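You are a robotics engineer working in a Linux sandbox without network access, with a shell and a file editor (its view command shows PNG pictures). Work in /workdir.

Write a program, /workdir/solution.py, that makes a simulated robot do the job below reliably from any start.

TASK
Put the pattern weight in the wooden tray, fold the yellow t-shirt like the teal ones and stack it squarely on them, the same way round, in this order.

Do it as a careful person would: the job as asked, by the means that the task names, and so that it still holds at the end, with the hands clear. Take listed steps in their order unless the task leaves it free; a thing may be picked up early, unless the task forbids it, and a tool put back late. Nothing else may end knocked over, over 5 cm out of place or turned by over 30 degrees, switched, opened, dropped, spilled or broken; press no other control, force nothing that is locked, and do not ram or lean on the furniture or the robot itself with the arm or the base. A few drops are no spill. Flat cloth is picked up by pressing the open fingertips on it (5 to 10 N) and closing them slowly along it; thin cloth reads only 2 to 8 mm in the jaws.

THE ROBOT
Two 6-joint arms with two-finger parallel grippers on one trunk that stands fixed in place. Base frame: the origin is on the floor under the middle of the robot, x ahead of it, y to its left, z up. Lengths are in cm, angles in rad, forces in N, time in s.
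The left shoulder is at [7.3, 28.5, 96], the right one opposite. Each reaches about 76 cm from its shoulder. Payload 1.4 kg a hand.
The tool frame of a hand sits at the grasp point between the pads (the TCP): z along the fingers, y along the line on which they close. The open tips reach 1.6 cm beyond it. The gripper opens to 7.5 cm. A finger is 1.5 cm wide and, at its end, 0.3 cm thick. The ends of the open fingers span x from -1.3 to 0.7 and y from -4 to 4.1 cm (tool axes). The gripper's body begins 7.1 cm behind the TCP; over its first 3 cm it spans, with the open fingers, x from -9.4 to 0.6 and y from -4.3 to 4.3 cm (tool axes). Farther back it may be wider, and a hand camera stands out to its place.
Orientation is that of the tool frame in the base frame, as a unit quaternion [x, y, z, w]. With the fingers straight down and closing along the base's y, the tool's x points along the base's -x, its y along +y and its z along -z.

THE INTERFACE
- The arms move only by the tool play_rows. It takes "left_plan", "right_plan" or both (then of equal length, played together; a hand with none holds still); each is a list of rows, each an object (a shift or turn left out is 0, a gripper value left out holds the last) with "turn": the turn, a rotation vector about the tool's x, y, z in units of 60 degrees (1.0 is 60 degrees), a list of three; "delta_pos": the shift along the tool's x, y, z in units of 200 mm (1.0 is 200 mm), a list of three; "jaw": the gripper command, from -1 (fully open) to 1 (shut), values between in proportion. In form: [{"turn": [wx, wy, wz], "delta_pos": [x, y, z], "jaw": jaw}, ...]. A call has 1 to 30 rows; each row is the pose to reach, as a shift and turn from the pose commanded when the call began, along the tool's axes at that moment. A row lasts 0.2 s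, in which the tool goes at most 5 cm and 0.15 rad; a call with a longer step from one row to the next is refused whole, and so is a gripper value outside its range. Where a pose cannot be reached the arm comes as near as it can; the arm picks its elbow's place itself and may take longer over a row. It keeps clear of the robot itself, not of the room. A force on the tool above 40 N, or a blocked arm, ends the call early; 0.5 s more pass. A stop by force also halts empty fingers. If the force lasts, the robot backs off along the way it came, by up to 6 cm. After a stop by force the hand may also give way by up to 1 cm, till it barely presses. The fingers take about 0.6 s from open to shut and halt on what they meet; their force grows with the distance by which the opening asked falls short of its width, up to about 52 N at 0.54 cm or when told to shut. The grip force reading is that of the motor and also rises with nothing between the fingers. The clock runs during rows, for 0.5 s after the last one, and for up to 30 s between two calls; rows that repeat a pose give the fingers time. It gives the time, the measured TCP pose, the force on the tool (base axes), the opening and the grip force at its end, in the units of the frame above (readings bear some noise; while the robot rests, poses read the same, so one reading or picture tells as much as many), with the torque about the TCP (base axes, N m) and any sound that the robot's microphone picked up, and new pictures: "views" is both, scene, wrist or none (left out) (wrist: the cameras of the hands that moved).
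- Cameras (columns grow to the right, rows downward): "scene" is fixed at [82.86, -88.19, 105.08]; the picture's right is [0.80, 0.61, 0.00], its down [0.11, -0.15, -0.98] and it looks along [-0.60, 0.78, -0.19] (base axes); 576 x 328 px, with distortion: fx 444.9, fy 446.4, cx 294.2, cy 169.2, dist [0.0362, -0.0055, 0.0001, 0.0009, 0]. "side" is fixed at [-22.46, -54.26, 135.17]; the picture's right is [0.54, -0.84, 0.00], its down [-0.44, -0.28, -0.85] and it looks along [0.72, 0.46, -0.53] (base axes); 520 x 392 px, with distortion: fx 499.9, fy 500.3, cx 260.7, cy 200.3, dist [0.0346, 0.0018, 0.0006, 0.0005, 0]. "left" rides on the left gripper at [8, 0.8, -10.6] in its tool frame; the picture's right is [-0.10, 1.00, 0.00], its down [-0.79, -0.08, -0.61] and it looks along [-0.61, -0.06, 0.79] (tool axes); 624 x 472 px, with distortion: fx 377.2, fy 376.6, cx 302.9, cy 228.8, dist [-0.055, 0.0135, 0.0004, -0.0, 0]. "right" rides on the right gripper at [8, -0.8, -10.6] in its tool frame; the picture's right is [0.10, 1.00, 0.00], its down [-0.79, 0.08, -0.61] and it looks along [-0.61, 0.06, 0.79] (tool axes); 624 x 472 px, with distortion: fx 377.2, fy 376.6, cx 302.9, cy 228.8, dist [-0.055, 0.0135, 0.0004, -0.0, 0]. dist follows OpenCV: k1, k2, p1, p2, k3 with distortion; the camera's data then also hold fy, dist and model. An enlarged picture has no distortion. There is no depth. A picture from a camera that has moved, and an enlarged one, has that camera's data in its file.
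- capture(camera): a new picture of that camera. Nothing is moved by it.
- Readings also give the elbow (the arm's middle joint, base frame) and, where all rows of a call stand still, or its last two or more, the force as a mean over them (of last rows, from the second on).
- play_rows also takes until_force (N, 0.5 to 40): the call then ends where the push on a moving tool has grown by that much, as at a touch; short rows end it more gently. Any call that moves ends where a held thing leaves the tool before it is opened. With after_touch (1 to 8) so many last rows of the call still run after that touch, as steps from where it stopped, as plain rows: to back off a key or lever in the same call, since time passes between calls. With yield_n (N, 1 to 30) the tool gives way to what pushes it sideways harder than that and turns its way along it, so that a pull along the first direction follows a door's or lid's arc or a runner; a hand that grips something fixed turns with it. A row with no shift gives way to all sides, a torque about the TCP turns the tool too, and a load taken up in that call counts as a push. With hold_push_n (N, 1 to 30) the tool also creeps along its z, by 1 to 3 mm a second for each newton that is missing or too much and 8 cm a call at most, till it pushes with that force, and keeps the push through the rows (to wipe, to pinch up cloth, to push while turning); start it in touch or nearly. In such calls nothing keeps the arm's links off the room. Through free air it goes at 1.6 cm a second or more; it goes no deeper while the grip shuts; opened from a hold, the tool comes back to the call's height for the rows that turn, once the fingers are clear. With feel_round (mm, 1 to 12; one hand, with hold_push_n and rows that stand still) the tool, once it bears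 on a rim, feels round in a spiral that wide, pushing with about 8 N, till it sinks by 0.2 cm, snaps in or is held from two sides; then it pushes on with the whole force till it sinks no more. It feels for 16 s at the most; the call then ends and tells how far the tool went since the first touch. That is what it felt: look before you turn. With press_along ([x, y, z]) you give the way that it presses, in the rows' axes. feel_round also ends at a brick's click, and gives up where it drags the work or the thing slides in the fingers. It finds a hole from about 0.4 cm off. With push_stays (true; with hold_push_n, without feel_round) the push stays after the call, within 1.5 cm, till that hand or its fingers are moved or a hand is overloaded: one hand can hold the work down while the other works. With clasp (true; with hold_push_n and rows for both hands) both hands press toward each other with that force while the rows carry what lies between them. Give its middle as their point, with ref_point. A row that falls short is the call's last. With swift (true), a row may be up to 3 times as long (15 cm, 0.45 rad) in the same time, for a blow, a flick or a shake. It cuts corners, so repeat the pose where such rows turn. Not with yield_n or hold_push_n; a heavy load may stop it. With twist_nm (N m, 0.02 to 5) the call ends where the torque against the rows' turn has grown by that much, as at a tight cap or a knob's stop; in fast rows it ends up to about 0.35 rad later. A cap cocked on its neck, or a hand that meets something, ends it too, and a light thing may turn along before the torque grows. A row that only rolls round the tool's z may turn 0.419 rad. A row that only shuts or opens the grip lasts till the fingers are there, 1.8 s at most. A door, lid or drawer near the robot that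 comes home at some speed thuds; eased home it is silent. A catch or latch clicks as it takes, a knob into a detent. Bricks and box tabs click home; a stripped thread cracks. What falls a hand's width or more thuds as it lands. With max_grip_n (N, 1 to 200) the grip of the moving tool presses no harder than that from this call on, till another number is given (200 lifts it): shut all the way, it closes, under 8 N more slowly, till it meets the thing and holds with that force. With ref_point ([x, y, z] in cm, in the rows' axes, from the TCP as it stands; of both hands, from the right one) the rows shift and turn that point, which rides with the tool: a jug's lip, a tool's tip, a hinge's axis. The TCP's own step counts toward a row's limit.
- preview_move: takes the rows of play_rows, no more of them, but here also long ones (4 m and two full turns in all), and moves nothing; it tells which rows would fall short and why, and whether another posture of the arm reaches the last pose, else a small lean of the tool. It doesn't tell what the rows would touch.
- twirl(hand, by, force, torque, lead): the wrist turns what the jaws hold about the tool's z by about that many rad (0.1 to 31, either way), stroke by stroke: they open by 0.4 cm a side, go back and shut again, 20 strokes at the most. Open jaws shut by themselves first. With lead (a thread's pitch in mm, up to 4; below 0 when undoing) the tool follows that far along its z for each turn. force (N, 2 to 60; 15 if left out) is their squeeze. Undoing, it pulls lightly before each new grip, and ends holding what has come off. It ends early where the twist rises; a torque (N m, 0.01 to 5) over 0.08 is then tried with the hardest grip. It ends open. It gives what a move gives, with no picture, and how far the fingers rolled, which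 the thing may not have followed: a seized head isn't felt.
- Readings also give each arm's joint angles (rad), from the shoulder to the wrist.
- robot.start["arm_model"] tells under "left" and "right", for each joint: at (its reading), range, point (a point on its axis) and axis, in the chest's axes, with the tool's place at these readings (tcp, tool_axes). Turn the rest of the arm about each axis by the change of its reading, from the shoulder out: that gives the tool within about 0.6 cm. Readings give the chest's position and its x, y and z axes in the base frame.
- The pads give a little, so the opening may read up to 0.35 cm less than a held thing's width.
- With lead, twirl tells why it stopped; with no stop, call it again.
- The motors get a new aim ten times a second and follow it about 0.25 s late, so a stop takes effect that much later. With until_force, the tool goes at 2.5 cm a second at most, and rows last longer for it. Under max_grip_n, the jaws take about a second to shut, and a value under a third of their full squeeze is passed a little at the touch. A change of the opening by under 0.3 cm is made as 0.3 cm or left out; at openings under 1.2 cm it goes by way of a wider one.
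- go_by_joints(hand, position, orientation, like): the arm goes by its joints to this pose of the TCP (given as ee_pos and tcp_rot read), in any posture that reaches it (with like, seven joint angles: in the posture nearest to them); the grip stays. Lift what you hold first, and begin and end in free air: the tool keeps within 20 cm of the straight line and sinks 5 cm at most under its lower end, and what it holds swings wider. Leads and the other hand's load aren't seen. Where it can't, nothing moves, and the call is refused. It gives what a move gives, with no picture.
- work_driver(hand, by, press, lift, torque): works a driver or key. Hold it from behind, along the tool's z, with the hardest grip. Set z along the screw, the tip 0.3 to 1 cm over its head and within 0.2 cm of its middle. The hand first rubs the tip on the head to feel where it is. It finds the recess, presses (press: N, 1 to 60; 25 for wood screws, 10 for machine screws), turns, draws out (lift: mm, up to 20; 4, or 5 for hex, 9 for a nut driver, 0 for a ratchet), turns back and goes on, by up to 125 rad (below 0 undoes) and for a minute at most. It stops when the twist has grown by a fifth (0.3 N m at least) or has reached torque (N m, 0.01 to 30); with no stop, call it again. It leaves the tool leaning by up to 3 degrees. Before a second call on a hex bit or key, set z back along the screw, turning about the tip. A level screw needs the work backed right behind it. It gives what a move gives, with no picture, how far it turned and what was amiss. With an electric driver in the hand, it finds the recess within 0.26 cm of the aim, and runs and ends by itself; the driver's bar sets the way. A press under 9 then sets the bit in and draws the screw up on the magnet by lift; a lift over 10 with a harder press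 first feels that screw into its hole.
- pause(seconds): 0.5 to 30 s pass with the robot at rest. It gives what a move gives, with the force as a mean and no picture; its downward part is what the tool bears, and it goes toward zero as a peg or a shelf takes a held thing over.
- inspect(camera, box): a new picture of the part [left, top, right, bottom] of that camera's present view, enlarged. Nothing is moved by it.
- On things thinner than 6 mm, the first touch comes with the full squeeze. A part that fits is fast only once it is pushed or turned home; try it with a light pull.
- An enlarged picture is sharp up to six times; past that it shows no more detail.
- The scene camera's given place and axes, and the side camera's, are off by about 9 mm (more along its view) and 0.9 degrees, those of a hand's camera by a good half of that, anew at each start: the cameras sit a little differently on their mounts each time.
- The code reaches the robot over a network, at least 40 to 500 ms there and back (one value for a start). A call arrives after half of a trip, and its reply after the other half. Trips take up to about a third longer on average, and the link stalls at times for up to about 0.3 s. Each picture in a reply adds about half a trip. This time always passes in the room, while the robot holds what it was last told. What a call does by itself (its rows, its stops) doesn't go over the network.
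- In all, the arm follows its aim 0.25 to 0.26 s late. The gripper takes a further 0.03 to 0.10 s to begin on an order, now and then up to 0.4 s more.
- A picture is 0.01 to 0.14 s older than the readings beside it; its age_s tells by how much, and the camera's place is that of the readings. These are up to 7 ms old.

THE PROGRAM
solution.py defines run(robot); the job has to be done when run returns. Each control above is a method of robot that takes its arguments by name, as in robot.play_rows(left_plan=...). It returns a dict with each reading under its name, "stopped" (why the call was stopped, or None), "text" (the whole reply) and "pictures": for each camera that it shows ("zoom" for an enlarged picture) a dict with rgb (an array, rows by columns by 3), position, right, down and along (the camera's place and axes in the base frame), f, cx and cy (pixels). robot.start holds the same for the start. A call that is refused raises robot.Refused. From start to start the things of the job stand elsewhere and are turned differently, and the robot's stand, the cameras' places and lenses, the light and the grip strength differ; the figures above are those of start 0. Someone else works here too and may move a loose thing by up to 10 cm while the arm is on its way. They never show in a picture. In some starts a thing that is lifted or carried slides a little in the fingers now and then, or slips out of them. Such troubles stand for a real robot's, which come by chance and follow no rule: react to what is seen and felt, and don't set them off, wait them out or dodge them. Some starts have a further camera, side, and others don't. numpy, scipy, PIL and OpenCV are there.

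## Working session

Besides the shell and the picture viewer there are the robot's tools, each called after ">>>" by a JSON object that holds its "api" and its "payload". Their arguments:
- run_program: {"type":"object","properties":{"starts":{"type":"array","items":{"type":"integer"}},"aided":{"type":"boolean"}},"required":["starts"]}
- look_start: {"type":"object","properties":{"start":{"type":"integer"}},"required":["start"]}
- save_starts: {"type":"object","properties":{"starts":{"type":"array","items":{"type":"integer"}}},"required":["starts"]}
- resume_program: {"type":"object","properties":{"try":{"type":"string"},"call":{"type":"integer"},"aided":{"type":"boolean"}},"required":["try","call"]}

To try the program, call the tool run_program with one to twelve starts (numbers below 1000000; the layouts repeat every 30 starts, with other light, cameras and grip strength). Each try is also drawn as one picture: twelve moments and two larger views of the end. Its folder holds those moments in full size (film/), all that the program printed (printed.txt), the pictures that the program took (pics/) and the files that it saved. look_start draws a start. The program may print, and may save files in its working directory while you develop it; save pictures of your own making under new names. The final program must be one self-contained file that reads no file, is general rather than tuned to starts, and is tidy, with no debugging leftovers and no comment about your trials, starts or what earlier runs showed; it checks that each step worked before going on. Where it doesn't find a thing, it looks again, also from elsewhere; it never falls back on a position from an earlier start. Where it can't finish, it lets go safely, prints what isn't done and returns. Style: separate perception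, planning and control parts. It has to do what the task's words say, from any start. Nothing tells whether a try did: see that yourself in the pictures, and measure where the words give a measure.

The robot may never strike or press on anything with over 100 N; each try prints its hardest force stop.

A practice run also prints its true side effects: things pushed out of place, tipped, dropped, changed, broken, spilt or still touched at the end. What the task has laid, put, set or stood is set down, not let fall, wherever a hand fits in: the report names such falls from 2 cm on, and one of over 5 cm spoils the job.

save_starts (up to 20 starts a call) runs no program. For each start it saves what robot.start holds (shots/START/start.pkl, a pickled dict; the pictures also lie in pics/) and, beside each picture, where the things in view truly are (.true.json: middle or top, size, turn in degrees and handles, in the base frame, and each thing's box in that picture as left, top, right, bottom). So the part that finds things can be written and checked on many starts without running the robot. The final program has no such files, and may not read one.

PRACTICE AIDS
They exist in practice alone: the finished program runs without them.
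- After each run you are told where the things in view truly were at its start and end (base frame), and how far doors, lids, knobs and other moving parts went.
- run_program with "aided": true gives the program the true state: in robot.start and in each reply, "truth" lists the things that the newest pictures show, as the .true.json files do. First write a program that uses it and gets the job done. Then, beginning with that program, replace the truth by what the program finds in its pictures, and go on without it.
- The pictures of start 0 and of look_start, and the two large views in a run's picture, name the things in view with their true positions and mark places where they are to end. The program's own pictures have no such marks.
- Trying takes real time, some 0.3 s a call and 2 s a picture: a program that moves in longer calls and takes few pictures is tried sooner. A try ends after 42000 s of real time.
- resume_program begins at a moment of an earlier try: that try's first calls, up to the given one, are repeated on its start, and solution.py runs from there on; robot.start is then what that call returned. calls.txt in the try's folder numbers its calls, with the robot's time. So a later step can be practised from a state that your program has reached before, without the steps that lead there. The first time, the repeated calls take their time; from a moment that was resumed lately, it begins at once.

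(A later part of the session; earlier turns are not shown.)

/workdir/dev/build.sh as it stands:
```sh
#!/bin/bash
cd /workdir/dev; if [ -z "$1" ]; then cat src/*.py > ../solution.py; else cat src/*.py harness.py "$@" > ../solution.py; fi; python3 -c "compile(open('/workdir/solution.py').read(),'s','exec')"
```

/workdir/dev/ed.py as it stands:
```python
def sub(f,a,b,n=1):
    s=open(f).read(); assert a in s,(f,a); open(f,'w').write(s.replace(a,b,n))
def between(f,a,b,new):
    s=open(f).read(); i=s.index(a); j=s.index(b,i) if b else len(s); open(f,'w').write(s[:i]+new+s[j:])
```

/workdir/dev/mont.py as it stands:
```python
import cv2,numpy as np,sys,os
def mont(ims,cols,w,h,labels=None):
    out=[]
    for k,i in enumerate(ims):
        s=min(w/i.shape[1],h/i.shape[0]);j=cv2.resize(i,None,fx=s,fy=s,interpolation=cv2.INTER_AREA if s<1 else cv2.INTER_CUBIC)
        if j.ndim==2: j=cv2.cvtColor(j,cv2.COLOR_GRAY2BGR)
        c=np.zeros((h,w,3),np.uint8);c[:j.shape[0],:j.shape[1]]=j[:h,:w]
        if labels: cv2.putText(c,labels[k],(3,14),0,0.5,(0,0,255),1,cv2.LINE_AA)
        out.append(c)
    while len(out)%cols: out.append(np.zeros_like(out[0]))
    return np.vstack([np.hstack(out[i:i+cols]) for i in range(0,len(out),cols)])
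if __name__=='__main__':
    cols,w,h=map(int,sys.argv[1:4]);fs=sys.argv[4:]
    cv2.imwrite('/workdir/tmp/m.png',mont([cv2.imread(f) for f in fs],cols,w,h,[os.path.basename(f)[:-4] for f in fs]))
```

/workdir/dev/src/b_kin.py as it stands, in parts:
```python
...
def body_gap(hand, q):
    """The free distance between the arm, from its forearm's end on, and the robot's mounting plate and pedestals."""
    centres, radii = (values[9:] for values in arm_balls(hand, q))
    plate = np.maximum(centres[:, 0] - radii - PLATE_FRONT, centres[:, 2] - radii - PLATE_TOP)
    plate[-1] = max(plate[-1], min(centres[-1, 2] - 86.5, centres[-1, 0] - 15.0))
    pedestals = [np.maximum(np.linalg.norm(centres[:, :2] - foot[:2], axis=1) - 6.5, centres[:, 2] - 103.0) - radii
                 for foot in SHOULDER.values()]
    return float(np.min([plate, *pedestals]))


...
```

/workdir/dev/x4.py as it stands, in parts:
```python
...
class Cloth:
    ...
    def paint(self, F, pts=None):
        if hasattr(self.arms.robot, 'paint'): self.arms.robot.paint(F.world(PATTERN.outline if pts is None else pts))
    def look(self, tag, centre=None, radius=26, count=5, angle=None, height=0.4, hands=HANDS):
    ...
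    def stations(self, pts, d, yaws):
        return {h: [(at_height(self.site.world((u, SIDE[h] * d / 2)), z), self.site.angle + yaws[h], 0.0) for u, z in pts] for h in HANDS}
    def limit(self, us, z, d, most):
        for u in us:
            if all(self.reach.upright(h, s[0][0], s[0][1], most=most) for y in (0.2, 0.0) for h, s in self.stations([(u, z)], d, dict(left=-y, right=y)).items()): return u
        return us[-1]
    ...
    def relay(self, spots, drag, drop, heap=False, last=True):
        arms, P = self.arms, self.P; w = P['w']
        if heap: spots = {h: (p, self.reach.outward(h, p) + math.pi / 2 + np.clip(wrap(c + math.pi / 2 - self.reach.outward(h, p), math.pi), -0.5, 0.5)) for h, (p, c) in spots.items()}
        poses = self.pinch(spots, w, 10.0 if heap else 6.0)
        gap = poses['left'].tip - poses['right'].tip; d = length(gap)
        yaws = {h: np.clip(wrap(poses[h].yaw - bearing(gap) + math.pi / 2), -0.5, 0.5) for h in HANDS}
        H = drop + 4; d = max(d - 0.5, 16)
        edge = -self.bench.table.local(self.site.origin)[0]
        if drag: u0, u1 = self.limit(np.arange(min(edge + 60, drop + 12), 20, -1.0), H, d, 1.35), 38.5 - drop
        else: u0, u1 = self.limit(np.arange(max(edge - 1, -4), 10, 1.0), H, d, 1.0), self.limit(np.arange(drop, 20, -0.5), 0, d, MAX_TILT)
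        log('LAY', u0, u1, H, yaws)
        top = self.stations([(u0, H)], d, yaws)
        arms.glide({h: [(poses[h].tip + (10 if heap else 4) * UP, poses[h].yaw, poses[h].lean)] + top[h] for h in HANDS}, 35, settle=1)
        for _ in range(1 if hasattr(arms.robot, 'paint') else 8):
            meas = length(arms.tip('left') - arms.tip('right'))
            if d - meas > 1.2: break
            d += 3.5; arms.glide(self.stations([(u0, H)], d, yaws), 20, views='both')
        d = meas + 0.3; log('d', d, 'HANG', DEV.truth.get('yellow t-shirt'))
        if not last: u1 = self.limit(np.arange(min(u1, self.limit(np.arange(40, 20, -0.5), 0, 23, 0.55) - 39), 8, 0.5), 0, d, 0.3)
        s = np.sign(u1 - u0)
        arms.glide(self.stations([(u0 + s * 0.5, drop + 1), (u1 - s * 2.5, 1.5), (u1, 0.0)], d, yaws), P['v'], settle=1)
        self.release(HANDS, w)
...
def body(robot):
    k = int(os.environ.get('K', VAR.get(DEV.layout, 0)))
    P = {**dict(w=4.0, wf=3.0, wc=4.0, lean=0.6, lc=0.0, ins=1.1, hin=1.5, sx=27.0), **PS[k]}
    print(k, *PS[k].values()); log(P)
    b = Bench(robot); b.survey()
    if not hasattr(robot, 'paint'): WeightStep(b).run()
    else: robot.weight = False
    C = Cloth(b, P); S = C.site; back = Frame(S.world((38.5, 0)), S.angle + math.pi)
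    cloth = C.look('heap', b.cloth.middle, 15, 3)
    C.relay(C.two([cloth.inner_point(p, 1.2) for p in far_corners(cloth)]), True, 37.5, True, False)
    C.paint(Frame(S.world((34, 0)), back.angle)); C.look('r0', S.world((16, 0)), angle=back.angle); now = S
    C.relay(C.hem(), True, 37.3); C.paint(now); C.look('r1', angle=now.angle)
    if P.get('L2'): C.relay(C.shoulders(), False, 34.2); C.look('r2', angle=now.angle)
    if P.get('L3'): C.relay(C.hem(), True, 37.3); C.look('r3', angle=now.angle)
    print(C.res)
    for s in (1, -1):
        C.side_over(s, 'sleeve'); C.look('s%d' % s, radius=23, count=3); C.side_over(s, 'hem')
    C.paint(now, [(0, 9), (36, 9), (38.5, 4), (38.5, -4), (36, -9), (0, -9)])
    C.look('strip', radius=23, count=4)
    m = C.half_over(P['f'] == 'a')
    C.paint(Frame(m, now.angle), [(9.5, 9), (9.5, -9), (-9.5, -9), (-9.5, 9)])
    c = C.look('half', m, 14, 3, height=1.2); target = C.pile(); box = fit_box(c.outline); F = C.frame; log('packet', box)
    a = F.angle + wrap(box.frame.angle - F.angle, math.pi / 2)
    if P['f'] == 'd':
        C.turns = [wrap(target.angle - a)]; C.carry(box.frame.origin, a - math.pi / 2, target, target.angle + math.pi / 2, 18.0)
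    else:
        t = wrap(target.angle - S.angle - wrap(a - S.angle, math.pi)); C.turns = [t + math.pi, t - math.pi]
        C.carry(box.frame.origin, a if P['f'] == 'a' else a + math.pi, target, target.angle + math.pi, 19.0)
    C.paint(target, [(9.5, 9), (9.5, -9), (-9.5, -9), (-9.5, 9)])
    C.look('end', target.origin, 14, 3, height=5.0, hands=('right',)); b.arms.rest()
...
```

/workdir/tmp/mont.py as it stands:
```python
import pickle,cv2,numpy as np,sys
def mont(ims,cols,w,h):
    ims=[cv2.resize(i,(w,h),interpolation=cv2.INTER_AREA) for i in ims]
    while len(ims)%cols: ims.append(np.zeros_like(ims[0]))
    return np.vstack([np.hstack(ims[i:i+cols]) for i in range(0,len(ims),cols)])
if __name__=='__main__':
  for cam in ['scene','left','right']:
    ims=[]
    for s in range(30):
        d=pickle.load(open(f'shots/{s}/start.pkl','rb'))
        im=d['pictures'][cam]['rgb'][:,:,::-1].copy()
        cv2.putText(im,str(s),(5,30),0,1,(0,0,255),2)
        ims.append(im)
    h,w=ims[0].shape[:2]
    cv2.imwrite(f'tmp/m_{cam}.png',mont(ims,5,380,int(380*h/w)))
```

```bash
cd /workdir; for k in 19 24 25 26; do grep -E 'site|PINCH|LAY|^d |reach' runs/014_start$k/log.txt | grep -v '^  ' | cut -c1-420; echo; done; grep -E 'site|PINCH|LAY|^d |relay|release' runs/014_start11/log.txt | cut -c1-200
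```

```text
site Frame(origin=array([30., -9.]), angle=np.float64(0.17453292519943295))
PINCH {'left': (array([45.3,  5.9]), -3, 0), 'right': (array([ 53.8, -12.8]), 24, 10)}
LAY 38.32968112756023 1.0 41.5 {'left': np.float64(-0.47475348025012964), 'right': np.float64(4.440892098500626e-16)}
d 19.37742881172791 HANG {'name': 'yellow t-shirt', 'centre': [67.3, -0.4, 106.3], 'corners': [[62.6, 8.0, 116.4], [67.0, -13.5, 116.0], [70.9, -13.2, 114.2], [71.9, 9.1, 101.1]], 'top_z': 120.1, 'own_corners': [[66.8, -11.9, 93.3], [65.4, 6.4, 85.1], [71.9, 9.1, 101.1], [71.9, -11.5, 113.0]], 'lies_open': 0.13, 'neck': [65.9, 7.0, 117.8]}
25 t76 +2.7 R336 relay/glide/follow |l [24.4 -0.4  1. ] e[ 1.  -0.1  1. ] F[0 4 7] w0.40 |r [ 27.2 -19.4   0.3] e[0.4 0.  0.3] F[-2  0  2] w0.27 g2  left hand out of reach, approached as far as the arm can: row 9 (row 9: the arm would meet the robot's body; short by 0.4 cm and 0.017 rad)
<run_path>.Blocked: a pose is out of reach

site Frame(origin=array([ 31. , -10.5]), angle=np.float64(0.17453292519943295))
PINCH {'left': (array([37.6,  5.2]), -10, 0), 'right': (array([53. , -8.6]), 48, 11)}
LAY 35.159551762277765 1.0 41.5 {'left': np.float64(-0.5), 'right': np.float64(-4.440892098500626e-16)}
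d 19.726410192887553 HANG {'name': 'yellow t-shirt', 'centre': [66.4, -2.7, 103.4], 'corners': [[62.4, 13.5, 98.1], [65.2, -17.8, 91.7], [70.7, -16.1, 90.4], [64.0, 13.3, 97.9]], 'top_z': 117.5, 'own_corners': [[64.4, -17.1, 91.9], [65.4, 0.9, 80.4], [61.7, 11.6, 98.7], [71.3, -13.8, 111.2]], 'lies_open': 0.15, 'neck': [64.0, 7.2, 116.0]}
25 t79 +5.5 R369 relay/glide/follow |l [24.8 -1.5  0.2] e[0.9 0.2 0.2] F[ 3 -2  5] w0.34 |r [ 27.4 -21.3   0.2] e[ 0.1 -0.2  0.2] F[3 0 1] w0.27 g2  left hand out of reach, approached as far as the arm can: row 22 (row 22: the arm would meet the robot's body; short by 1.1 cm and 0.017 rad)
<run_path>.Blocked: a pose is out of reach

site Frame(origin=array([ 31. , -10.5]), angle=np.float64(0.17453292519943295))
PINCH {'left': (array([51. ,  6.6]), 1, 9), 'right': (array([ 63.1, -10.2]), 36, 32)}
LAY 35.5 1.0 41.5 {'left': np.float64(-0.5), 'right': np.float64(0.0)}
d 20.06314161747552 HANG {'name': 'yellow t-shirt', 'centre': [66.2, -4.1, 102.3], 'corners': [[61.1, 10.5, 96.0], [62.6, -18.3, 91.3], [70.1, -16.5, 111.2], [67.8, 8.5, 100.6]], 'top_z': 117.6, 'own_corners': [[62.2, -16.4, 91.7], [61.9, -2.1, 80.4], [61.1, 10.5, 96.0], [70.4, -15.3, 110.4]], 'lies_open': 0.18, 'neck': [64.7, 6.8, 116.2]}
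25 t77 +3.2 R300 relay/glide/follow |l [25.  -1.7  0.7] e[ 1.2 -0.1  0.7] F[2 0 2] w0.29 |r [ 27.3 -21.7   0.3] e[-0.1 -0.3  0.3] F[2 0 8] w0.30 g3  left hand out of reach, approached as far as the arm can: row 11 (row 11: the arm would meet the robot's body; short by 1.4 cm and 0.035 rad)
<run_path>.Blocked: a pose is out of reach

site Frame(origin=array([31., -6.]), angle=np.float64(0.0))
PINCH {'left': (array([51.5, 10.7]), 6, 7), 'right': (array([59.2, -8.6]), 22, 24)}
LAY 34.5 1.0 41.5 {'left': np.float64(-0.2775472659009446), 'right': np.float64(0.0)}
d 20.462518766039363 HANG {'name': 'yellow t-shirt', 'centre': [65.1, -5.9, 104.3], 'corners': [[63.4, 9.0, 96.6], [59.6, -18.9, 94.9], [65.5, -20.8, 92.1], [67.4, 10.5, 96.7]], 'top_z': 119.1, 'own_corners': [[58.9, -17.8, 94.2], [60.7, -4.7, 81.8], [65.7, 8.0, 97.6], [67.3, -17.4, 112.3]], 'lies_open': 0.17, 'neck': [65.8, 5.5, 118.5]}
25 t75 +3.4 R292 relay/glide/follow |l [23.1  4.3 -0. ] e[ 0.1  0.1 -0. ] F[0 0 1] w0.23 |r [ 23.6 -16.6   0.2] e[ 0.6 -0.4  0.2] F[1 0 0] w0.27 g3  left hand out of reach, approached as far as the arm can: row 11 (row 11: the arm would meet the robot's body; short by 0.3 cm and 0.0 rad) right hand out of reach, approached as far as the arm can: row 11 (row 11: the arm would meet the robot's body; short by 1.1 cm and
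<run_path>.Blocked: a pose is out of reach

site Frame(origin=array([31., -6.]), angle=np.float64(0.0))
PINCH {'left': (array([45.3,  3.2]), -6, 2), 'right': (array([ 53.2, -15.7]), 23, 7)}
21 t65 +2.2 R122 relay/pinch/follow |l [45.4  2.9  0.2] e[ 0.  -0.2  1.2] F[-1  0  5] w4.00 |r [ 53.2 -15.6  -0.3] e[0.  0.1 0.7] F[-5 -2  5] w4.00 g2 
22 t67 +1.7 R172 relay/pinch/follow |l [45.6  2.6  0.3] e[ 0.3 -0.6  1.3] F[-4  1  4] w0.41 |r [ 53.2 -15.5  -0.2] e[0.  0.2 0.8] F[-8 -3  2] w0.30 g2 
LAY 34.5 1.0 41.5 {'left': np.float64(-0.4919276050916479), 'right': np.float64(0.0)}
23 t70 +2.7 R241 relay/glide/follow |l [65.1  4.1 41.2] e[-0.4  0.2 -0.3] F[ 4 -2  3] w0.38 |r [ 65.3 -15.7  41.2] e[-0.2  0.2 -0.3] F[-9 -3 -6] w0.30 g12 
24 t71 +1.2 R264 relay/glide/follow |l [65.2  4.8 41.9] e[-0.3 -0.9  0.4] F[ 3 -4  2] w0.38 |r [ 65.5 -16.4  40.2] e[ 0.   1.3 -1.3] F[7 5 5] w0.30 g14 
d 20.154951163676767 HANG {'name': 'yellow t-shirt', 'centre': [67.0, -3.3, 105.1], 'corners': [[64.0, -16.6, 91.3], [68.5, -17.1, 111.0], [71.5, 10.3, 99.8], [67.4, 10.1, 100.4]], 'top_z': 119.4, 'ow
25 t75 +4.0 R343 relay/glide/follow |l [22.8  4.1  0.2] e[-0.2 -0.   0.2] F[1 0 2] w0.38 |r [ 22.9 -16.4   0.2] e[-0.1 -0.3  0.2] F[ 3  1 -2] w0.30 g2 
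26 t76 +1.0 R363 relay/release/jaws |l [22.8  4.1  0.1] e[-0.2  0.   0.1] F[-1  0  2] w3.97 |r [ 22.9 -16.4   0.2] e[-0.1 -0.3  0.2] F[ 2  0 -2] w4.00 g2 
```

```bash
cd /workdir/dev; python3 - <<'EOF'
from ed import *
s=open('x4.py').read()
s=s.replace("hasattr(self.arms.robot, 'paint')","dry(self.arms.robot)").replace("hasattr(arms.robot, 'paint')","dry(arms.robot)").replace("hasattr(robot, 'paint')","dry(robot)")
s=s.replace("for y in (0.2, 0.0) for h","for y in (0.5, 0.0) for h").replace("most=most) for y in (0.5, 0.0) for h, s in self.stations([(u, z)], d, dict(left=-y, right=y)).items())","most=most) and (z > 5 or s[0][0][0] > 25.5) for y in (0.2, 0.0) for h, s in self.stations([(u, z)], d, dict(left=-y, right=y)).items())")
open('x4.py','w').write(s)
open('harness.py','a').write("def dry(robot): return type(robot).__name__ == 'Fake'\n")
sub('src/b_kin.py',"centres[-1, 2] - 86.5","centres[-1, 2] - 88.5")
EOF
grep -n "def limit" -A4 x4.py; grep -c hasattr x4.py; ./build.sh x4.py; for kv in "4 7" "0 6" "11 9" "9 29"; do set -- $kv; echo "== $kv"; K=$1 timeout 500 python3 fake.py $2 2>&1 | tail -3; grep LAY ../tmp/fake/log.txt | cut -c1-40; done
```

```text
31:    def limit(self, us, z, d, most):
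32-        for u in us:
33-            if all(self.reach.upright(h, s[0][0], s[0][1], most=most) and (z > 5 or s[0][0][0] > 25.5) for y in (0.2, 0.0) for h, s in self.stations([(u, z)], d, dict(left=-y, right=y)).items()): return u
34-        return us[-1]
35-    def release(self, hands, w, onward=None):
0
== 4 7
[(0.26, 128), (0.26, 129), (0.26, 129), (0.26, 129)]
real 13
7 328.8
LAY 42.75099000033155 1.0 41.5 {'left': 
LAY 42.75099000033155 1.2000000000000028
LAY -2.0 34.2 38.2 {'left': np.float64(0
LAY 42.75099000033155 1.2000000000000028
== 0 6
[(0.26, 125), (0.26, 128)]
real 12
6 273.4000000000001
LAY 39.5 1.0 41.5 {'left': np.float64(-0
LAY 40.3 1.2000000000000028 41.3 {'left'
== 11 9
[(0.26, 121), (0.26, 127), (0.26, 127), (0.26, 127)]
real 14
9 317.0
LAY 32.13337215578264 1.0 41.5 {'left': 
LAY 34.13337215578264 1.2000000000000028
LAY 8.0 34.2 38.2 {'left': np.float64(4.
LAY 34.13337215578264 1.2000000000000028
== 9 29
[(0.26, 128), (0.26, 129), (0.26, 129)]
real 13
29 303.0000000000001
LAY 25.5 1.0 41.5 {'left': np.float64(-0
LAY 28.299999999999997 1.200000000000002
LAY 9.0 29.700000000000003 38.2 {'left':
```

```bash
cd /workdir/dev; sed -i 's/0, 23, 0.55) - 39)/0, 23, 0.55) - 34)/' x4.py; ./build.sh x4.py; K=3 python3 fake.py 7 | tail -3
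```

```text
[(0.26, 128), (0.26, 129), (0.26, 129), (0.26, 129)]
real 13
7 332.00000000000006
```

>>> {"api": "run_program", "payload": {"starts": [6,7,10,11,14,15,16,19,21,24,25,26], "aided": true}}

```text
start 6: the program ran to its end; ended at 351 s after 130 calls; force stops 0; side effects: none; picture: runs/015_start6/film.png
truly, at the start (base frame, cm): pattern weight middle [48.9, -9.1, 75.8], turned -154.0 degrees; wooden tray top [50.0, 32.5, 74.5], turned 90.0 degrees; yellow t-shirt middle [55.1, 7.0, 76.4], its own corners (two of the hem, then the upper outer ends) [[53.2, 9.0, 74.2], [48.6, 13.2, 74.3], [50.7, 14.2, 74.4], [61.0, 2.8, 74.1]], the middle of its top edge [54.9, 18.9, 74.2], 26% lying open; folded teal t-shirt middle [51.3, -36.9, 77.0], turned -126.0 degrees; folded teal t-shirt middle [51.4, -36.5, 75.0], turned -129.0 degrees; wooden tray middle [50.0, 32.5, 75.1], turned -90.0 degrees
truly, at the end (base frame, cm): pattern weight middle [49.0, 32.4, 76.3], turned -108.0 degrees; wooden tray top [50.0, 32.5, 74.5], turned 90.0 degrees; yellow t-shirt middle [50.6, -37.8, 80.2], its own corners (two of the hem, then the upper outer ends) [[54.9, -37.8, 78.2], [48.2, -39.4, 79.3], [57.9, -47.1, 78.6], [51.3, -39.8, 79.6]], the middle of its top edge [56.9, -46.8, 78.0], 25% lying open; folded teal t-shirt middle [51.3, -36.9, 77.0], turned -126.0 degrees; wooden tray middle [50.0, 32.5, 75.1], turned -90.0 degrees; folded teal t-shirt middle [51.4, -36.5, 75.0], turned -129.0 degrees
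0 a 25
[(0.65, 37), (0.78, 70)]
real 1074

start 7: the program ran to its end; ended at 271 s after 95 calls; force stops 0; side effects: none; picture: runs/015_start7/film.png
truly, at the start (base frame, cm): pattern weight middle [27.9, -25.6, 75.8], turned -132.0 degrees; wooden tray top [35.0, 27.5, 74.5], turned 90.0 degrees; yellow t-shirt middle [35.6, -0.3, 76.4], its own corners (two of the hem, then the upper outer ends) [[33.2, 1.1, 74.2], [27.7, 3.8, 74.3], [29.3, 5.3, 74.4], [42.5, -2.6, 74.1]], the middle of its top edge [32.0, 11.1, 74.2], 26% lying open; wooden tray middle [35.0, 27.5, 75.1], turned -90.0 degrees; folded teal t-shirt middle [37.3, -49.0, 77.0], turned -53.0 degrees; folded teal t-shirt middle [37.2, -48.8, 75.0], turned -56.0 degrees
truly, at the end (base frame, cm): pattern weight middle [27.9, -25.6, 75.8], turned -132.0 degrees; wooden tray top [35.0, 27.5, 74.5], turned 90.0 degrees; yellow t-shirt middle [35.6, -0.3, 76.4], its own corners (two of the hem, then the upper outer ends) [[33.2, 1.1, 74.2], [27.7, 3.8, 74.3], [29.3, 5.3, 74.4], [42.5, -2.6, 74.1]], the middle of its top edge [32.0, 11.1, 74.2], 26% lying open; folded teal t-shirt middle [37.3, -49.0, 77.0], turned -53.0 degrees; folded teal t-shirt middle [37.2, -48.8, 75.0], turned -56.0 degrees; wooden tray middle [35.0, 27.5, 75.1], turned -90.0 degrees
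1 a 45 1 1
                 ~~~~~~~~~~~~~~~~~^^
  File "solution.py", line 1231, in run
    raise Unfinished('the pattern weight is not in the tray')
<run_path>.Unfinished: the pattern weight is not in the tray

real 228

start 10: the program ran to its end; ended at 282 s after 102 calls; force stops 0; side effects: none; picture: runs/015_start10/film.png
truly, at the start (base frame, cm): pattern weight middle [37.5, -26.8, 75.8], turned -6.0 degrees; wooden tray top [35.0, 27.5, 74.5], turned 90.0 degrees; yellow t-shirt middle [40.2, -7.5, 76.4], its own corners (two of the hem, then the upper outer ends) [[39.0, -5.0, 74.2], [36.1, 0.4, 74.3], [38.3, 0.8, 74.4], [44.4, -13.3, 74.1]], the middle of its top edge [43.8, 3.9, 74.2], 26% lying open; wooden tray middle [35.0, 27.5, 75.1], turned -90.0 degrees; folded teal t-shirt middle [37.8, -44.9, 77.0], turned -73.0 degrees; folded teal t-shirt middle [38.1, -43.8, 75.0], turned -76.0 degrees
truly, at the end (base frame, cm): pattern weight middle [27.6, -18.4, 75.8], turned 17.0 degrees; wooden tray top [35.0, 27.5, 74.5], turned 90.0 degrees; yellow t-shirt middle [40.2, -7.5, 76.4], its own corners (two of the hem, then the upper outer ends) [[39.0, -5.0, 74.2], [36.1, 0.4, 74.3], [38.3, 0.8, 74.4], [44.4, -13.3, 74.1]], the middle of its top edge [43.8, 3.9, 74.2], 26% lying open; wooden tray middle [35.0, 27.5, 75.1], turned -90.0 degrees; folded teal t-shirt middle [37.8, -44.9, 77.0], turned -73.0 degrees; folded teal t-shirt middle [38.1, -43.8, 75.0], turned -76.0 degrees; beeswax middle [69.0, 32.0, 75.1], turned 90.0 degrees
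2 a 25 1 1 1 0.7
                 ~~~~~~~~~~~~~~~~~^^
  File "solution.py", line 1231, in run
    raise Unfinished('the pattern weight is not in the tray')
<run_path>.Unfinished: the pattern weight is not in the tray

real 244

start 11: the program ran to its end; ended at 457 s after 181 calls; force stops 0; side effects: none; picture: runs/015_start11/film.png
truly, at the start (base frame, cm): pattern weight middle [48.1, -22.6, 75.8], turned -79.0 degrees; wooden tray top [50.0, 22.5, 74.5], turned 90.0 degrees; yellow t-shirt middle [46.4, -7.7, 76.4], its own corners (two of the hem, then the upper outer ends) [[45.1, -5.2, 74.2], [41.8, 0.0, 74.3], [44.1, 0.5, 74.4], [51.0, -13.2, 74.1]], the middle of its top edge [49.4, 3.9, 74.2], 26% lying open; wooden tray middle [50.0, 22.5, 75.1], turned -90.0 degrees; folded teal t-shirt middle [49.6, -43.9, 77.0], turned -91.0 degrees; folded teal t-shirt middle [50.2, -43.4, 75.0], turned -94.0 degrees
truly, at the end (base frame, cm): pattern weight middle [49.7, 22.6, 76.3], turned -7.0 degrees; wooden tray top [50.0, 22.5, 74.5], turned 90.0 degrees; yellow t-shirt middle [48.6, -42.4, 80.1], its own corners (two of the hem, then the upper outer ends) [[59.8, -39.7, 78.4], [58.2, -37.4, 77.7], [60.2, -45.4, 78.1], [47.6, -41.4, 83.1]], the middle of its top edge [50.4, -39.6, 79.2], 25% lying open; wooden tray middle [50.0, 22.5, 75.1], turned -90.0 degrees; folded teal t-shirt middle [49.6, -43.9, 77.0], turned -91.0 degrees; folded teal t-shirt middle [50.2, -43.4, 75.0], turned -94.0 degrees
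3 b 25 1 1
[(0.6, 36), (0.7, 40), (0.85, 71), (0.82, 55)]
real 1309

start 14: the program ran to its end; ended at 171 s after 71 calls; force stops 0; side effects: none; picture: runs/015_start14/film.png
truly, at the start (base frame, cm): pattern weight middle [52.7, -23.7, 75.8], turned 32.0 degrees; wooden tray top [50.0, 22.5, 74.5], turned 90.0 degrees; yellow t-shirt middle [49.8, -4.9, 76.4], its own corners (two of the hem, then the upper outer ends) [[48.6, -2.4, 74.2], [45.3, 2.9, 74.3], [47.5, 3.3, 74.4], [54.4, -10.4, 74.1]], the middle of its top edge [52.9, 6.7, 74.2], 26% lying open; wooden tray middle [50.0, 22.5, 75.1], turned -90.0 degrees; folded teal t-shirt middle [49.0, -45.0, 77.0], turned -61.0 degrees; folded teal t-shirt middle [49.1, -44.3, 75.0], turned -63.0 degrees
truly, at the end (base frame, cm): pattern weight middle [49.5, 22.4, 76.3], turned 103.0 degrees; wooden tray top [50.0, 22.5, 74.5], turned 90.0 degrees; yellow t-shirt middle [41.7, -7.2, 75.0], its own corners (two of the hem, then the upper outer ends) [[47.1, -17.6, 74.2], [57.1, -10.8, 74.2], [41.2, 3.4, 74.1], [34.2, -17.4, 75.1]], the middle of its top edge [32.4, 5.0, 75.4], 65% lying open; folded teal t-shirt middle [49.1, -44.3, 75.0], turned -63.0 degrees; folded teal t-shirt middle [49.0, -45.0, 77.0], turned -61.0 degrees; wooden tray middle [50.0, 22.5, 75.1], turned -90.0 degrees
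4 b 45 1 1 0.5
.play(paths, [opening], **options)
    ~~~~~~~~~^^^^^^^^^^^^^^^^^^^^^^^^^^^^^
  File "solution.py", line 1032, in play
    raise Blocked('the arms would meet')
<run_path>.Blocked: the arms would meet

real 300

start 15: the program ran to its end; ended at 411 s after 164 calls; force stops 0; side effects: none; picture: runs/015_start15/film.png
truly, at the start (base frame, cm): pattern weight middle [37.9, -25.5, 75.8], turned 90.0 degrees; wooden tray top [45.0, 22.5, 74.5], turned 90.0 degrees; yellow t-shirt middle [41.9, -11.3, 76.4], its own corners (two of the hem, then the upper outer ends) [[40.0, -9.3, 74.2], [35.3, -5.3, 74.3], [37.3, -4.2, 74.4], [47.9, -15.2, 74.1]], the middle of its top edge [41.4, 0.7, 74.2], 27% lying open; wooden tray middle [45.0, 22.5, 75.1], turned -90.0 degrees; folded teal t-shirt middle [46.2, -53.2, 77.0], turned -60.0 degrees; folded teal t-shirt middle [46.2, -52.5, 75.0], turned -62.0 degrees
truly, at the end (base frame, cm): pattern weight middle [44.8, 22.4, 76.3], turned 173.0 degrees; wooden tray top [45.0, 22.5, 74.5], turned 90.0 degrees; yellow t-shirt middle [47.2, -51.3, 80.2], its own corners (two of the hem, then the upper outer ends) [[52.7, -42.4, 76.6], [56.5, -55.4, 78.2], [51.3, -43.3, 80.3], [51.5, -41.9, 75.5]], the middle of its top edge [52.0, -51.1, 79.2], 25% lying open; wooden tray middle [45.0, 22.5, 75.1], turned -90.0 degrees; folded teal t-shirt middle [46.2, -53.2, 77.0], turned -60.0 degrees; folded teal t-shirt middle [46.2, -52.5, 75.0], turned -62.0 degrees
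5 b 15 4.0 1
[(0.53, 28), (0.5, 38), (0.72, 40)]
real 1162

start 16: the program ran to its end; ended at 405 s after 157 calls; force stops 0; side effects: none; picture: runs/015_start16/film.png
truly, at the start (base frame, cm): pattern weight middle [35.1, -23.3, 75.8], turned -11.0 degrees; wooden tray top [50.0, 27.5, 74.5], turned 90.0 degrees; yellow t-shirt middle [46.1, -3.0, 76.4], its own corners (two of the hem, then the upper outer ends) [[44.3, -0.9, 74.2], [39.9, 3.4, 74.3], [41.9, 4.3, 74.4], [51.9, -7.3, 74.1]], the middle of its top edge [46.2, 9.0, 74.2], 26% lying open; wooden tray middle [50.0, 27.5, 75.1], turned -90.0 degrees
truly, at the end (base frame, cm): pattern weight middle [48.4, 27.5, 76.3], turned 53.0 degrees; wooden tray top [48.6, 27.0, 74.5], turned 86.0 degrees; yellow t-shirt middle [48.4, 15.7, 76.2], its own corners (two of the hem, then the upper outer ends) [[45.2, 15.0, 79.2], [48.2, 8.8, 75.9], [54.7, 23.0, 76.0], [37.5, 18.0, 74.8]], the middle of its top edge [56.2, 22.6, 75.7], 27% lying open; folded teal t-shirt middle [53.1, -48.3, 77.0], turned -55.0 degrees; folded teal t-shirt middle [53.1, -47.9, 75.0], turned -57.0 degrees; wooden tray middle [48.6, 27.0, 75.1], turned -94.0 degrees
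6 d 25 0.0 1
[(0.66, 30), (0.35, 29), (0.39, 22)]
in carry
    _, pose, turn = min(opts, key=lambda o: o[0]); log('CARRY', math.degrees(turn), start, end)
                    ~~~^^^^^^^^^^^^^^^^^^^^^^^^^^
ValueError: min() iterable argument is empty

real 1117

start 19: the program ran to its end; ended at 301 s after 111 calls; force stops 0; side effects: none; picture: runs/015_start19/film.png
truly, at the start (base frame, cm): pattern weight middle [58.0, -25.7, 75.8], turned 80.0 degrees; wooden tray top [40.0, 22.5, 74.5], turned 90.0 degrees; yellow t-shirt middle [45.9, -5.0, 76.4], its own corners (two of the hem, then the upper outer ends) [[44.5, -2.6, 74.2], [41.1, 2.6, 74.3], [43.4, 3.1, 74.4], [50.5, -10.5, 74.1]], the middle of its top edge [48.6, 6.7, 74.2], 26% lying open; wooden tray middle [40.0, 22.5, 75.1], turned -90.0 degrees; folded teal t-shirt middle [49.5, -50.2, 77.0], turned -85.0 degrees; folded teal t-shirt middle [50.0, -49.5, 75.0], turned -88.0 degrees
truly, at the end (base frame, cm): pattern weight middle [31.3, -18.3, 75.8], turned 101.0 degrees; wooden tray top [40.0, 22.5, 74.5], turned 90.0 degrees; yellow t-shirt middle [45.9, -5.0, 76.4], its own corners (two of the hem, then the upper outer ends) [[44.5, -2.6, 74.2], [41.1, 2.6, 74.3], [43.4, 3.1, 74.4], [50.5, -10.5, 74.1]], the middle of its top edge [48.6, 6.7, 74.2], 26% lying open; wooden tray middle [40.0, 22.5, 75.1], turned -90.0 degrees; folded teal t-shirt middle [49.5, -50.2, 77.0], turned -85.0 degrees; folded teal t-shirt middle [50.0, -49.5, 75.0], turned -88.0 degrees
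7 d 45 0.6 1 4.0
                 ~~~~~~~~~~~~~~~~~^^
  File "solution.py", line 1231, in run
    raise Unfinished('the pattern weight is not in the tray')
<run_path>.Unfinished: the pattern weight is not in the tray

real 251

start 21: the program ran to its end; ended at 301 s after 104 calls; force stops 0; side effects: none; picture: runs/015_start21/film.png
truly, at the start (base frame, cm): pattern weight middle [31.0, -17.0, 75.8], turned 32.0 degrees; wooden tray top [45.0, 27.5, 74.5], turned 90.0 degrees; yellow t-shirt middle [48.7, 0.9, 76.4], its own corners (two of the hem, then the upper outer ends) [[47.1, 3.1, 74.2], [43.0, 7.8, 74.3], [45.2, 8.6, 74.4], [54.1, -3.9, 74.1]], the middle of its top edge [49.9, 12.8, 74.2], 26% lying open; wooden tray middle [45.0, 27.5, 75.1], turned -90.0 degrees; folded teal t-shirt middle [47.7, -47.8, 77.0], turned -97.0 degrees
truly, at the end (base frame, cm): pattern weight middle [31.0, -17.0, 75.8], turned 32.0 degrees; wooden tray top [45.0, 27.5, 74.5], turned 90.0 degrees; yellow t-shirt middle [48.7, 0.9, 76.4], its own corners (two of the hem, then the upper outer ends) [[47.1, 3.1, 74.2], [43.0, 7.8, 74.3], [45.2, 8.6, 74.4], [54.1, -3.9, 74.1]], the middle of its top edge [49.9, 12.8, 74.2], 26% lying open; wooden tray middle [45.0, 27.5, 75.1], turned -90.0 degrees; folded teal t-shirt middle [47.7, -47.8, 77.0], turned -97.0 degrees; folded teal t-shirt middle [48.2, -47.4, 75.0], turned -99.0 degrees
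8 d 25 1 1 0.6 5.0
                 ~~~~~~~~~~~~~~~~~^^
  File "solution.py", line 1231, in run
    raise Unfinished('the pattern weight is not in the tray')
<run_path>.Unfinished: the pattern weight is not in the tray

real 243

start 24: the program ran to its end; ended at 320 s after 110 calls; force stops 0; side effects: none; picture: runs/015_start24/film.png
truly, at the start (base frame, cm): pattern weight middle [42.3, -24.1, 75.8], turned -41.0 degrees; wooden tray top [40.0, 22.5, 74.5], turned 90.0 degrees; yellow t-shirt middle [43.2, -4.5, 76.4], its own corners (two of the hem, then the upper outer ends) [[40.9, -2.8, 74.2], [35.6, 0.3, 74.3], [37.4, 1.8, 74.4], [49.8, -7.4, 74.1]], the middle of its top edge [40.6, 7.2, 74.2], 26% lying open; wooden tray middle [40.0, 22.5, 75.1], turned -90.0 degrees; folded teal t-shirt middle [45.9, -51.3, 77.0], turned -67.0 degrees; folded teal t-shirt middle [46.2, -50.2, 75.0], turned -70.0 degrees
truly, at the end (base frame, cm): pattern weight middle [29.5, -13.8, 75.8], turned -15.0 degrees; wooden tray top [40.0, 22.5, 74.5], turned 90.0 degrees; yellow t-shirt middle [43.2, -4.5, 76.4], its own corners (two of the hem, then the upper outer ends) [[40.9, -2.8, 74.2], [35.6, 0.3, 74.3], [37.4, 1.8, 74.4], [49.8, -7.4, 74.1]], the middle of its top edge [40.6, 7.2, 74.2], 26% lying open; wooden tray middle [40.0, 22.5, 75.1], turned -90.0 degrees; folded teal t-shirt middle [45.9, -51.3, 77.0], turned -67.0 degrees; folded teal t-shirt middle [46.2, -50.2, 75.0], turned -70.0 degrees; beeswax middle [74.0, 27.0, 75.1], turned 90.0 degrees
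9 a 15 1 1 1 25.5
                 ~~~~~~~~~~~~~~~~~^^
  File "solution.py", line 1231, in run
    raise Unfinished('the pattern weight is not in the tray')
<run_path>.Unfinished: the pattern weight is not in the tray

real 262

start 25: the program ran to its end; ended at 311 s after 123 calls; force stops 0; side effects: none; picture: runs/015_start25/film.png
truly, at the start (base frame, cm): pattern weight middle [36.4, -32.6, 75.8], turned -33.0 degrees; wooden tray top [45.0, 22.5, 74.5], turned 90.0 degrees; yellow t-shirt middle [53.9, -4.4, 76.4], its own corners (two of the hem, then the upper outer ends) [[52.1, -2.3, 74.2], [47.7, 1.9, 74.3], [49.7, 2.9, 74.4], [59.7, -8.7, 74.1]], the middle of its top edge [54.0, 7.6, 74.2], 26% lying open; wooden tray middle [45.0, 22.5, 75.1], turned -90.0 degrees
truly, at the end (base frame, cm): pattern weight middle [44.1, 22.4, 76.3], turned 53.0 degrees; wooden tray top [45.0, 22.5, 74.5], turned 90.0 degrees; yellow t-shirt middle [44.6, -7.7, 75.2], its own corners (two of the hem, then the upper outer ends) [[47.0, -14.4, 76.0], [37.8, -23.4, 76.4], [45.9, -5.6, 76.1], [55.3, -8.5, 74.1]], the middle of its top edge [46.3, 8.4, 74.2], 51% lying open
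10 b 35 5.0 4.0
[(0.67, 29), (0.7, 28)]
.play(paths, [opening], **options)
    ~~~~~~~~~^^^^^^^^^^^^^^^^^^^^^^^^^^^^^
  File "solution.py", line 1032, in play
    raise Blocked('the arms would meet')
<run_path>.Blocked: the arms would meet

real 836

start 26: the program ran to its end; ended at 466 s after 181 calls; force stops 0; side effects: none; picture: runs/015_start26/film.png
truly, at the start (base frame, cm): pattern weight middle [37.7, -26.0, 75.8], turned -145.0 degrees; wooden tray top [50.0, 22.5, 74.5], turned 90.0 degrees; yellow t-shirt middle [51.4, -0.3, 76.4], its own corners (two of the hem, then the upper outer ends) [[50.1, 2.2, 74.2], [46.8, 7.4, 74.3], [49.0, 7.9, 74.4], [56.1, -5.8, 74.1]], the middle of its top edge [54.3, 11.4, 74.2], 26% lying open; wooden tray middle [50.0, 22.5, 75.1], turned -90.0 degrees; folded teal t-shirt middle [54.3, -52.5, 77.0], turned -78.0 degrees; folded teal t-shirt middle [54.7, -51.6, 75.0], turned -80.0 degrees
truly, at the end (base frame, cm): pattern weight middle [49.7, 23.0, 76.3], turned -75.0 degrees; wooden tray top [50.0, 22.5, 74.5], turned 90.0 degrees; yellow t-shirt middle [52.9, -53.1, 80.8], its own corners (two of the hem, then the upper outer ends) [[51.8, -53.5, 80.8], [65.8, -49.7, 78.8], [50.7, -52.1, 79.1], [49.2, -56.5, 85.0]], the middle of its top edge [56.2, -53.0, 78.2], 20% lying open; wooden tray middle [50.0, 22.5, 75.1], turned -90.0 degrees; folded teal t-shirt middle [54.3, -52.5, 77.0], turned -78.0 degrees
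11 d 35 1 1 28.5
[(0.62, 28), (0.62, 43), (0.86, 71), (0.86, 60)]
real 1286
```

```bash
cd /workdir; sed -n 13,40p runs/015_start7/log.txt | cut -c1-260; echo; grep -vE 'photograph' runs/015_start24/log.txt | sed -n 15,50p | cut -c1-240
```

```text
12 t29 +3.2 R26 body/survey/travel |l [58.1 22.6 18.3] e[-0.2  0.2  0.1] F[-8  2 -2] w7.50 |r [ 36.1 -20.1  26. ] e[-0.1 -0.1 -0.4] F[2 5 0] w7.50 g11 
13 t32 +2.8 R29 body/survey/travel |l [28.7 28.  24.5] e[-0.  0.  0.] F[ 2 -1  1] w7.50 |r [34.2 -8.9 41.6] e[-0.1 -0.   0.1] F[ 0 -1 -3] w7.50 g19 
14 t36 +3.3 R32 body/survey/travel |l [35.5 31.2 31.3] e[-0.2  0.1 -0.1] F[ 4 -2  1] w7.50 |r [ 58.1 -22.5  18.5] e[-0.2 -0.1  0.2] F[-7 -2 -2] w7.50 g25 
15 t38 +2.2 R33 survey/rest/travel |l [24.7 30.2 24.9] e[-0.2  0.2  0.1] F[2 0 2] w7.50 |r [ 25.1 -30.1  25.1] e[ 0.2 -0.1  0.3] F[2 1 2] w7.50 g43 
misfit 0.535731409801472 friction [[0.41, 1.02, 0.86, 0.36, 0.89, 0.63], [0.31, 1.13, 0.94, 0.39, 0.76, 0.57]] options 3513
weight [ 27.7 -25. ] [27.9, -25.6, 75.8] tray Box(frame=Frame(origin=array([34.2, 28. ]), angle=np.float64(3.144819861466426)), size=array([18.9, 12. ])) table Frame(origin=array([14.2, -0.1]), angle=np.float64(-0.008726646259971648))
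16 t48 +10.1 R65 pick_up/go/travel |l [ 30.8 -20.9  13.7] e[3.1 4.1 1.7] F[-4  5  0] w7.50  left hand out of reach, approached as far as the arm can: row 9 (row 9: the arm would meet the other arm; short by 3.7 cm and 0.052 rad)
17 t50 +2.6 R67 let_go/rest/travel |l [24.6 29.9 23.6] e[ 0.4 -0.6 -0.6] F[ 2 -2  2] w7.50 
18 t51 +0.8 R68 let_go/rest/anchor |l [23.9 30.4 23.6] e[-0.4 -0.1 -0.6] F[-1 -2 -2] w7.50 
19 t53 +2.2 R69 chart/photograph/travel |r [ 30.7 -33.9  25.4] e[ 0.  -0.2 -0.3] F[-3 -2 -3] w7.50 
20 t56 +2.1 R71 chart/photograph/travel |r [ 33.2 -25.3  26. ] e[ 0.2 -0.  -0.1] F[-2 -1 -3] w7.50 
21 t60 +4.2 R74 chart/photograph/travel |r [ 35.9 -24.1  26.6] e[ 0.1  0.1 -0.3] F[-4  3 -2] w7.50 
22 t63 +2.9 R76 chart/photograph/travel |r [33.7 14.  34.9] e[-0.2  0.3 -0.3] F[-6 -5 -4] w7.50 
23 t66 +3.1 R78 photograph/rest/travel |r [ 24.7 -29.1  24.7] e[-0.3  0.1  0.2] F[2 1 3] w7.50 
24 t69 +3.0 R81 chart/photograph/travel |l [34.6 35.  30.1] e[ 0.   0.1 -0.3] F[-2 -2 -2] w7.50 
25 t74 +4.8 R84 chart/photograph/travel |l [39.5 22.9 33.9] e[ 0.1 -0.  -0.2] F[-2  4 -3] w7.50 
26 t76 +2.6 R86 pick_up/go/travel |l [ 31.  -20.6  14.6] e[3.3 4.4 2.6] F[-3  9 -2] w7.50  left hand out of reach, approached as far as the arm can: row 9 (row 9: the arm would meet the other arm; short by 4.0 cm and 0.052 rad)
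27 t78 +2.4 R88 let_go/rest/travel |l [24.1 29.3 21.4] e[-0.1 -1.2 -2.8] F[ 2 -1  2] w7.50 
28 t79 +0.9 R88 let_go/rest/anchor |l [24.2 30.1 23.8] e[-0.1 -0.3 -0.4] F[-1 -1  0] w7.50 
29 t82 +2.2 R90 chart/photograph/travel |r [ 30.7 -33.8  25.4] e[ 0.  -0.2 -0.3] F[-4 -2 -2] w7.50 
30 t84 +2.1 R92 chart/photograph/travel |r [ 33.2 -25.3  26. ] e[ 0.1 -0.1 -0.2] F[ 0 -1 -1] w7.50 
31 t88 +4.2 R95 chart/photograph/travel |r [ 35.8 -24.   26.5] e[-0.   0.2 -0.4] F[-3  2 -1] w7.50 
32 t91 +2.9 R98 chart/photograph/travel |r [33.7 13.6 34.7] e[-0.2 -0.1 -0.4] F[-6 -4 -4] w7.50 
33 t94 +3.0 R99 photograph/rest/travel |r [ 24.6 -28.9  24.8] e[-0.4  0.3  0.3] F[1 2 2] w7.50 
34 t97 +3.0 R102 chart/photograph/travel |l [34.8 34.8 30. ] e[ 0.2 -0.1 -0.4] F[-2 -2 -2] w7.50 
35 t102 +4.9 R105 chart/photograph/travel |l [39.5 23.  33.8] e[ 0.1  0.  -0.3] F[-3  3 -3] w7.50 
36 t104 +2.3 R106 pick_up/go/travel |l [ 31.3 -20.   14.5] e[3.6 5.  2.5] F[-2  7 -1] w7.50  left hand out of reach, approached as far as the arm can: row 8 (row 8: the arm would meet the other arm; short by 0.7 cm and 0.017 rad)
37 t106 +2.5 R108 let_go/rest/travel |l [23.3 29.  21.3] e[-1.  -1.4 -2.9] F[ 2 -2  2] w7.50 

14 t37 +3.5 R32 body/survey/travel |l [35.4 31.2 31.3] e[-0.2  0.1 -0.1] F[ 2 -1  2] w7.51 |r [ 58.3 -22.6  18.7] e[-0.  -0.3  0.5] F[-6 -2 -2] w7.51 g25 
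15 t40 +2.5 R33 survey/rest/travel |l [24.8 30.1 25. ] e[-0.1  0.1  0.2] F[ 1 -1  3] w7.51 |r [ 24.9 -30.   24.9] e[-0.  -0.   0.1] F[2 1 2] w7.51 g43 
misfit 0.47795329198381176 friction [[0.35, 0.86, 0.71, 0.53, 0.85, 0.48], [0.21, 0.93, 0.91, 0.4, 0.84, 0.69]] options 3584
weight [ 41. -24.] [42.3, -24.1, 75.8] tray Box(frame=Frame(origin=array([38.8, 22.3]), angle=np.float64(3.1379379426254674)), size=array([19. , 11.9])) table Frame(origin=array([17.2,  0. ]), angle=np.float64(0.0))
16 t49 +9.0 R65 pick_up/go/travel |r [ 40.9 -24.2  11.7] e[-0.1 -0.2 -0.3] F[-4 -2 -2] w7.51 
17 t51 +1.8 R67 pick_up/slide/follow |r [ 40.8 -24.2   7.8] e[-0.2 -0.2 -0.2] F[ 0 -1  2] w7.51 
18 t52 +1.8 R69 pick_up/slide/follow |r [ 40.8 -24.2   4.3] e[-0.4 -0.1 -0.2] F[0 0 2] w7.51 
19 t54 +2.0 R70 pick_up/slide/follow |r [ 40.8 -24.1   0.2] e[-0.2 -0.  -0. ] F[0 1 1] w7.51 
20 t56 +1.5 R71 move_on/pick_up/jaws |r [ 40.8 -24.1   0.2] e[-0.2 -0.1 -0.1] F[-2 -2  3] w4.59 
21 t57 +1.1 R73 carry/slide/follow |r [ 40.6 -24.1   0.8] e[-0.4 -0.1 -1. ] F[ 0  0 -5] w4.59 
22 t60 +2.5 R75 move_on/carry/follow |r [ 28.3 -16.2   1.3] e[-0.4 -0.2 -0.5] F[ 2  1 -4] w4.59 
23 t61 +1.1 R76 move_on/carry/follow |r [ 28.  -13.9   1.7] e[ 0.   0.1 -0.2] F[-2 -3 -2] w4.59 
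24 t62 +1.5 R78 carry/slide/follow |r [ 28.  -13.9   0.2] e[0.  0.1 0.3] F[2 0 6] w4.59 
25 t64 +2.1 R80 carry/let_go/jaws |r [ 28.1 -13.9   0.4] e[0.1 0.1 0.4] F[-1  0  0] w7.51 
26 t66 +1.3 R80 shift/slide/follow |r [ 28.6 -13.6  12.1] e[0.6 0.4 0.1] F[ 0  0 -1] w7.51 
34 t91 +3.1 R100 pick_up/go/travel |l [ 28.4 -13.2  12.3] e[0.1 0.5 0.3] F[-5  7 -1] w7.51  left hand out of reach, approached as far as the arm can: row 10 (row 10: the arm would meet the other arm; short by 1.1 cm and 0.035 rad)
35 t94 +2.7 R102 let_go/rest/travel |l [24.5 29.8 24.1] e[ 0.4  0.1 -0.3] F[ 1 -1  2] w7.51 
36 t95 +0.9 R103 let_go/rest/anchor |l [24.3 30.  24.4] e[ 0.2  0.3 -0.1] F[ 1 -2  0] w7.51 
45 t127 +3.0 R125 pick_up/go/travel |l [ 28.2 -13.2  12.2] e[-0.   0.6  0.2] F[-3  6 -2] w7.51  left hand out of reach, approached as far as the arm can: row 10 (row 10: the arm would meet the other arm; short by 0.6 cm and 0.017 rad)
46 t130 +2.8 R127 let_go/rest/travel |l [24.4 29.5 23.8] e[ 0.3 -0.2 -0.6] F[ 2 -1  2] w7.51 
47 t131 +0.9 R128 let_go/rest/anchor |l [24.1 30.  23.9] e[-0.   0.3 -0.5] F[ 0 -2 -2] w7.51 
56 t160 +3.0 R148 pick_up/go/travel |l [ 28.3 -13.3  12.4] e[0.3 0.5 0.4] F[-3  4 -1] w7.51  left hand out of reach, approached as far as the arm can: row 10 (row 10: the arm would meet the other arm; short by 1.1 cm and 0.035 rad)
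57 t163 +2.5 R150 let_go/rest/travel |l [24.6 29.6 24.1] e[ 0.5 -0.1 -0.3] F[ 2 -1  2] w7.51 
58 t164 +1.0 R151 let_go/rest/anchor |l [24.3 30.  24.4] e[ 0.2  0.3 -0. ] F[ 2 -1  1] w7.51 
67 t192 +3.0 R171 pick_up/go/travel |l [ 28.3 -13.2  12.3] e[0.  0.5 0.3] F[-4  7 -2] w7.51  left hand out of reach, approached as far as the arm can: row 10 (row 10: the arm would meet the other arm; short by 0.7 cm and 0.017 rad)
68 t195 +2.7 R173 let_go/rest/travel |l [24.5 29.7 23.9] e[ 0.4 -0.1 -0.6] F[ 2 -1  2] w7.51 
69 t196 +0.9 R174 let_go/rest/anchor |l [24.2 30.  24.1] e[ 0.1  0.3 -0.3] F[ 1 -1 -1] w7.51 
78 t225 +3.0 R195 pick_up/go/travel |l [ 28.3 -13.2  12.3] e[0.1 0.5 0.3] F[-4  8 -1] w7.51  left hand out of reach, approached as far as the arm can: row 10 (row 10: the arm would meet the other arm; short by 0.8 cm and 0.017 rad)
79 t228 +2.7 R197 let_go/rest/travel |l [24.4 29.8 24. ] e[ 0.3  0.  -0.5] F[ 3 -1  3] w7.51 
80 t228 +0.9 R198 let_go/rest/anchor |l [24.1 30.  24.1] e[ 0.   0.3 -0.3] F[ 1  0 -1] w7.51 
89 t258 +3.0 R218 pick_up/go/travel |l [ 28.3 -13.2  12.2] e[0.1 0.6 0.2] F[-5  8 -2] w7.51  left hand out of reach, approached as far as the arm can: row 10 (row 10: the arm would meet the other arm; short by 0.7 cm and 0.017 rad)
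90 t261 +2.7 R220 let_go/rest/travel |l [24.7 29.7 23.7] e[ 0.6 -0.  -0.7] F[ 2 -1  2] w7.51 
91 t262 +0.9 R221 let_go/rest/anchor |l [24.2 30.  24.1] e[ 0.1  0.2 -0.3] F[ 1 -2 -2] w7.51 
100 t291 +3.0 R242 pick_up/go/travel |l [ 28.3 -13.2  12.4] e[0.3 0.6 0.4] F[-5  7  0] w7.51  left hand out of reach, approached as far as the arm can: row 10 (row 10: the arm would meet the other arm; short by 1.0 cm and 0.035 rad)
101 t294 +2.7 R243 let_go/rest/travel |l [24.5 29.7 24. ] e[ 0.4 -0.  -0.5] F[ 2 -1  2] w7.51 
102 t295 +0.9 R244 let_go/rest/anchor |l [24.2 30.  24.1] e[ 0.1  0.2 -0.3] F[ 1 -1  0] w7.51 
```

```bash
cd /workdir/dev; ls ../runs/015_start11/ch*.png; python3 mont.py 6 310 310 $(ls ../runs/015_start11/ch*.png | grep -v heap) $(ls ../runs/015_start26/ch*.png | grep -v heap)
```

```text
../runs/015_start11/ch01_heap.png
../runs/015_start11/ch02_r0.png
../runs/015_start11/ch03_r1.png
../runs/015_start11/ch04_r2.png
../runs/015_start11/ch05_r3.png
../runs/015_start11/ch06_s1.png
../runs/015_start11/ch07_s-1.png
../runs/015_start11/ch08_strip.png
../runs/015_start11/ch09_half.png
../runs/015_start11/ch10_pile.png
../runs/015_start11/ch11_end.png
```

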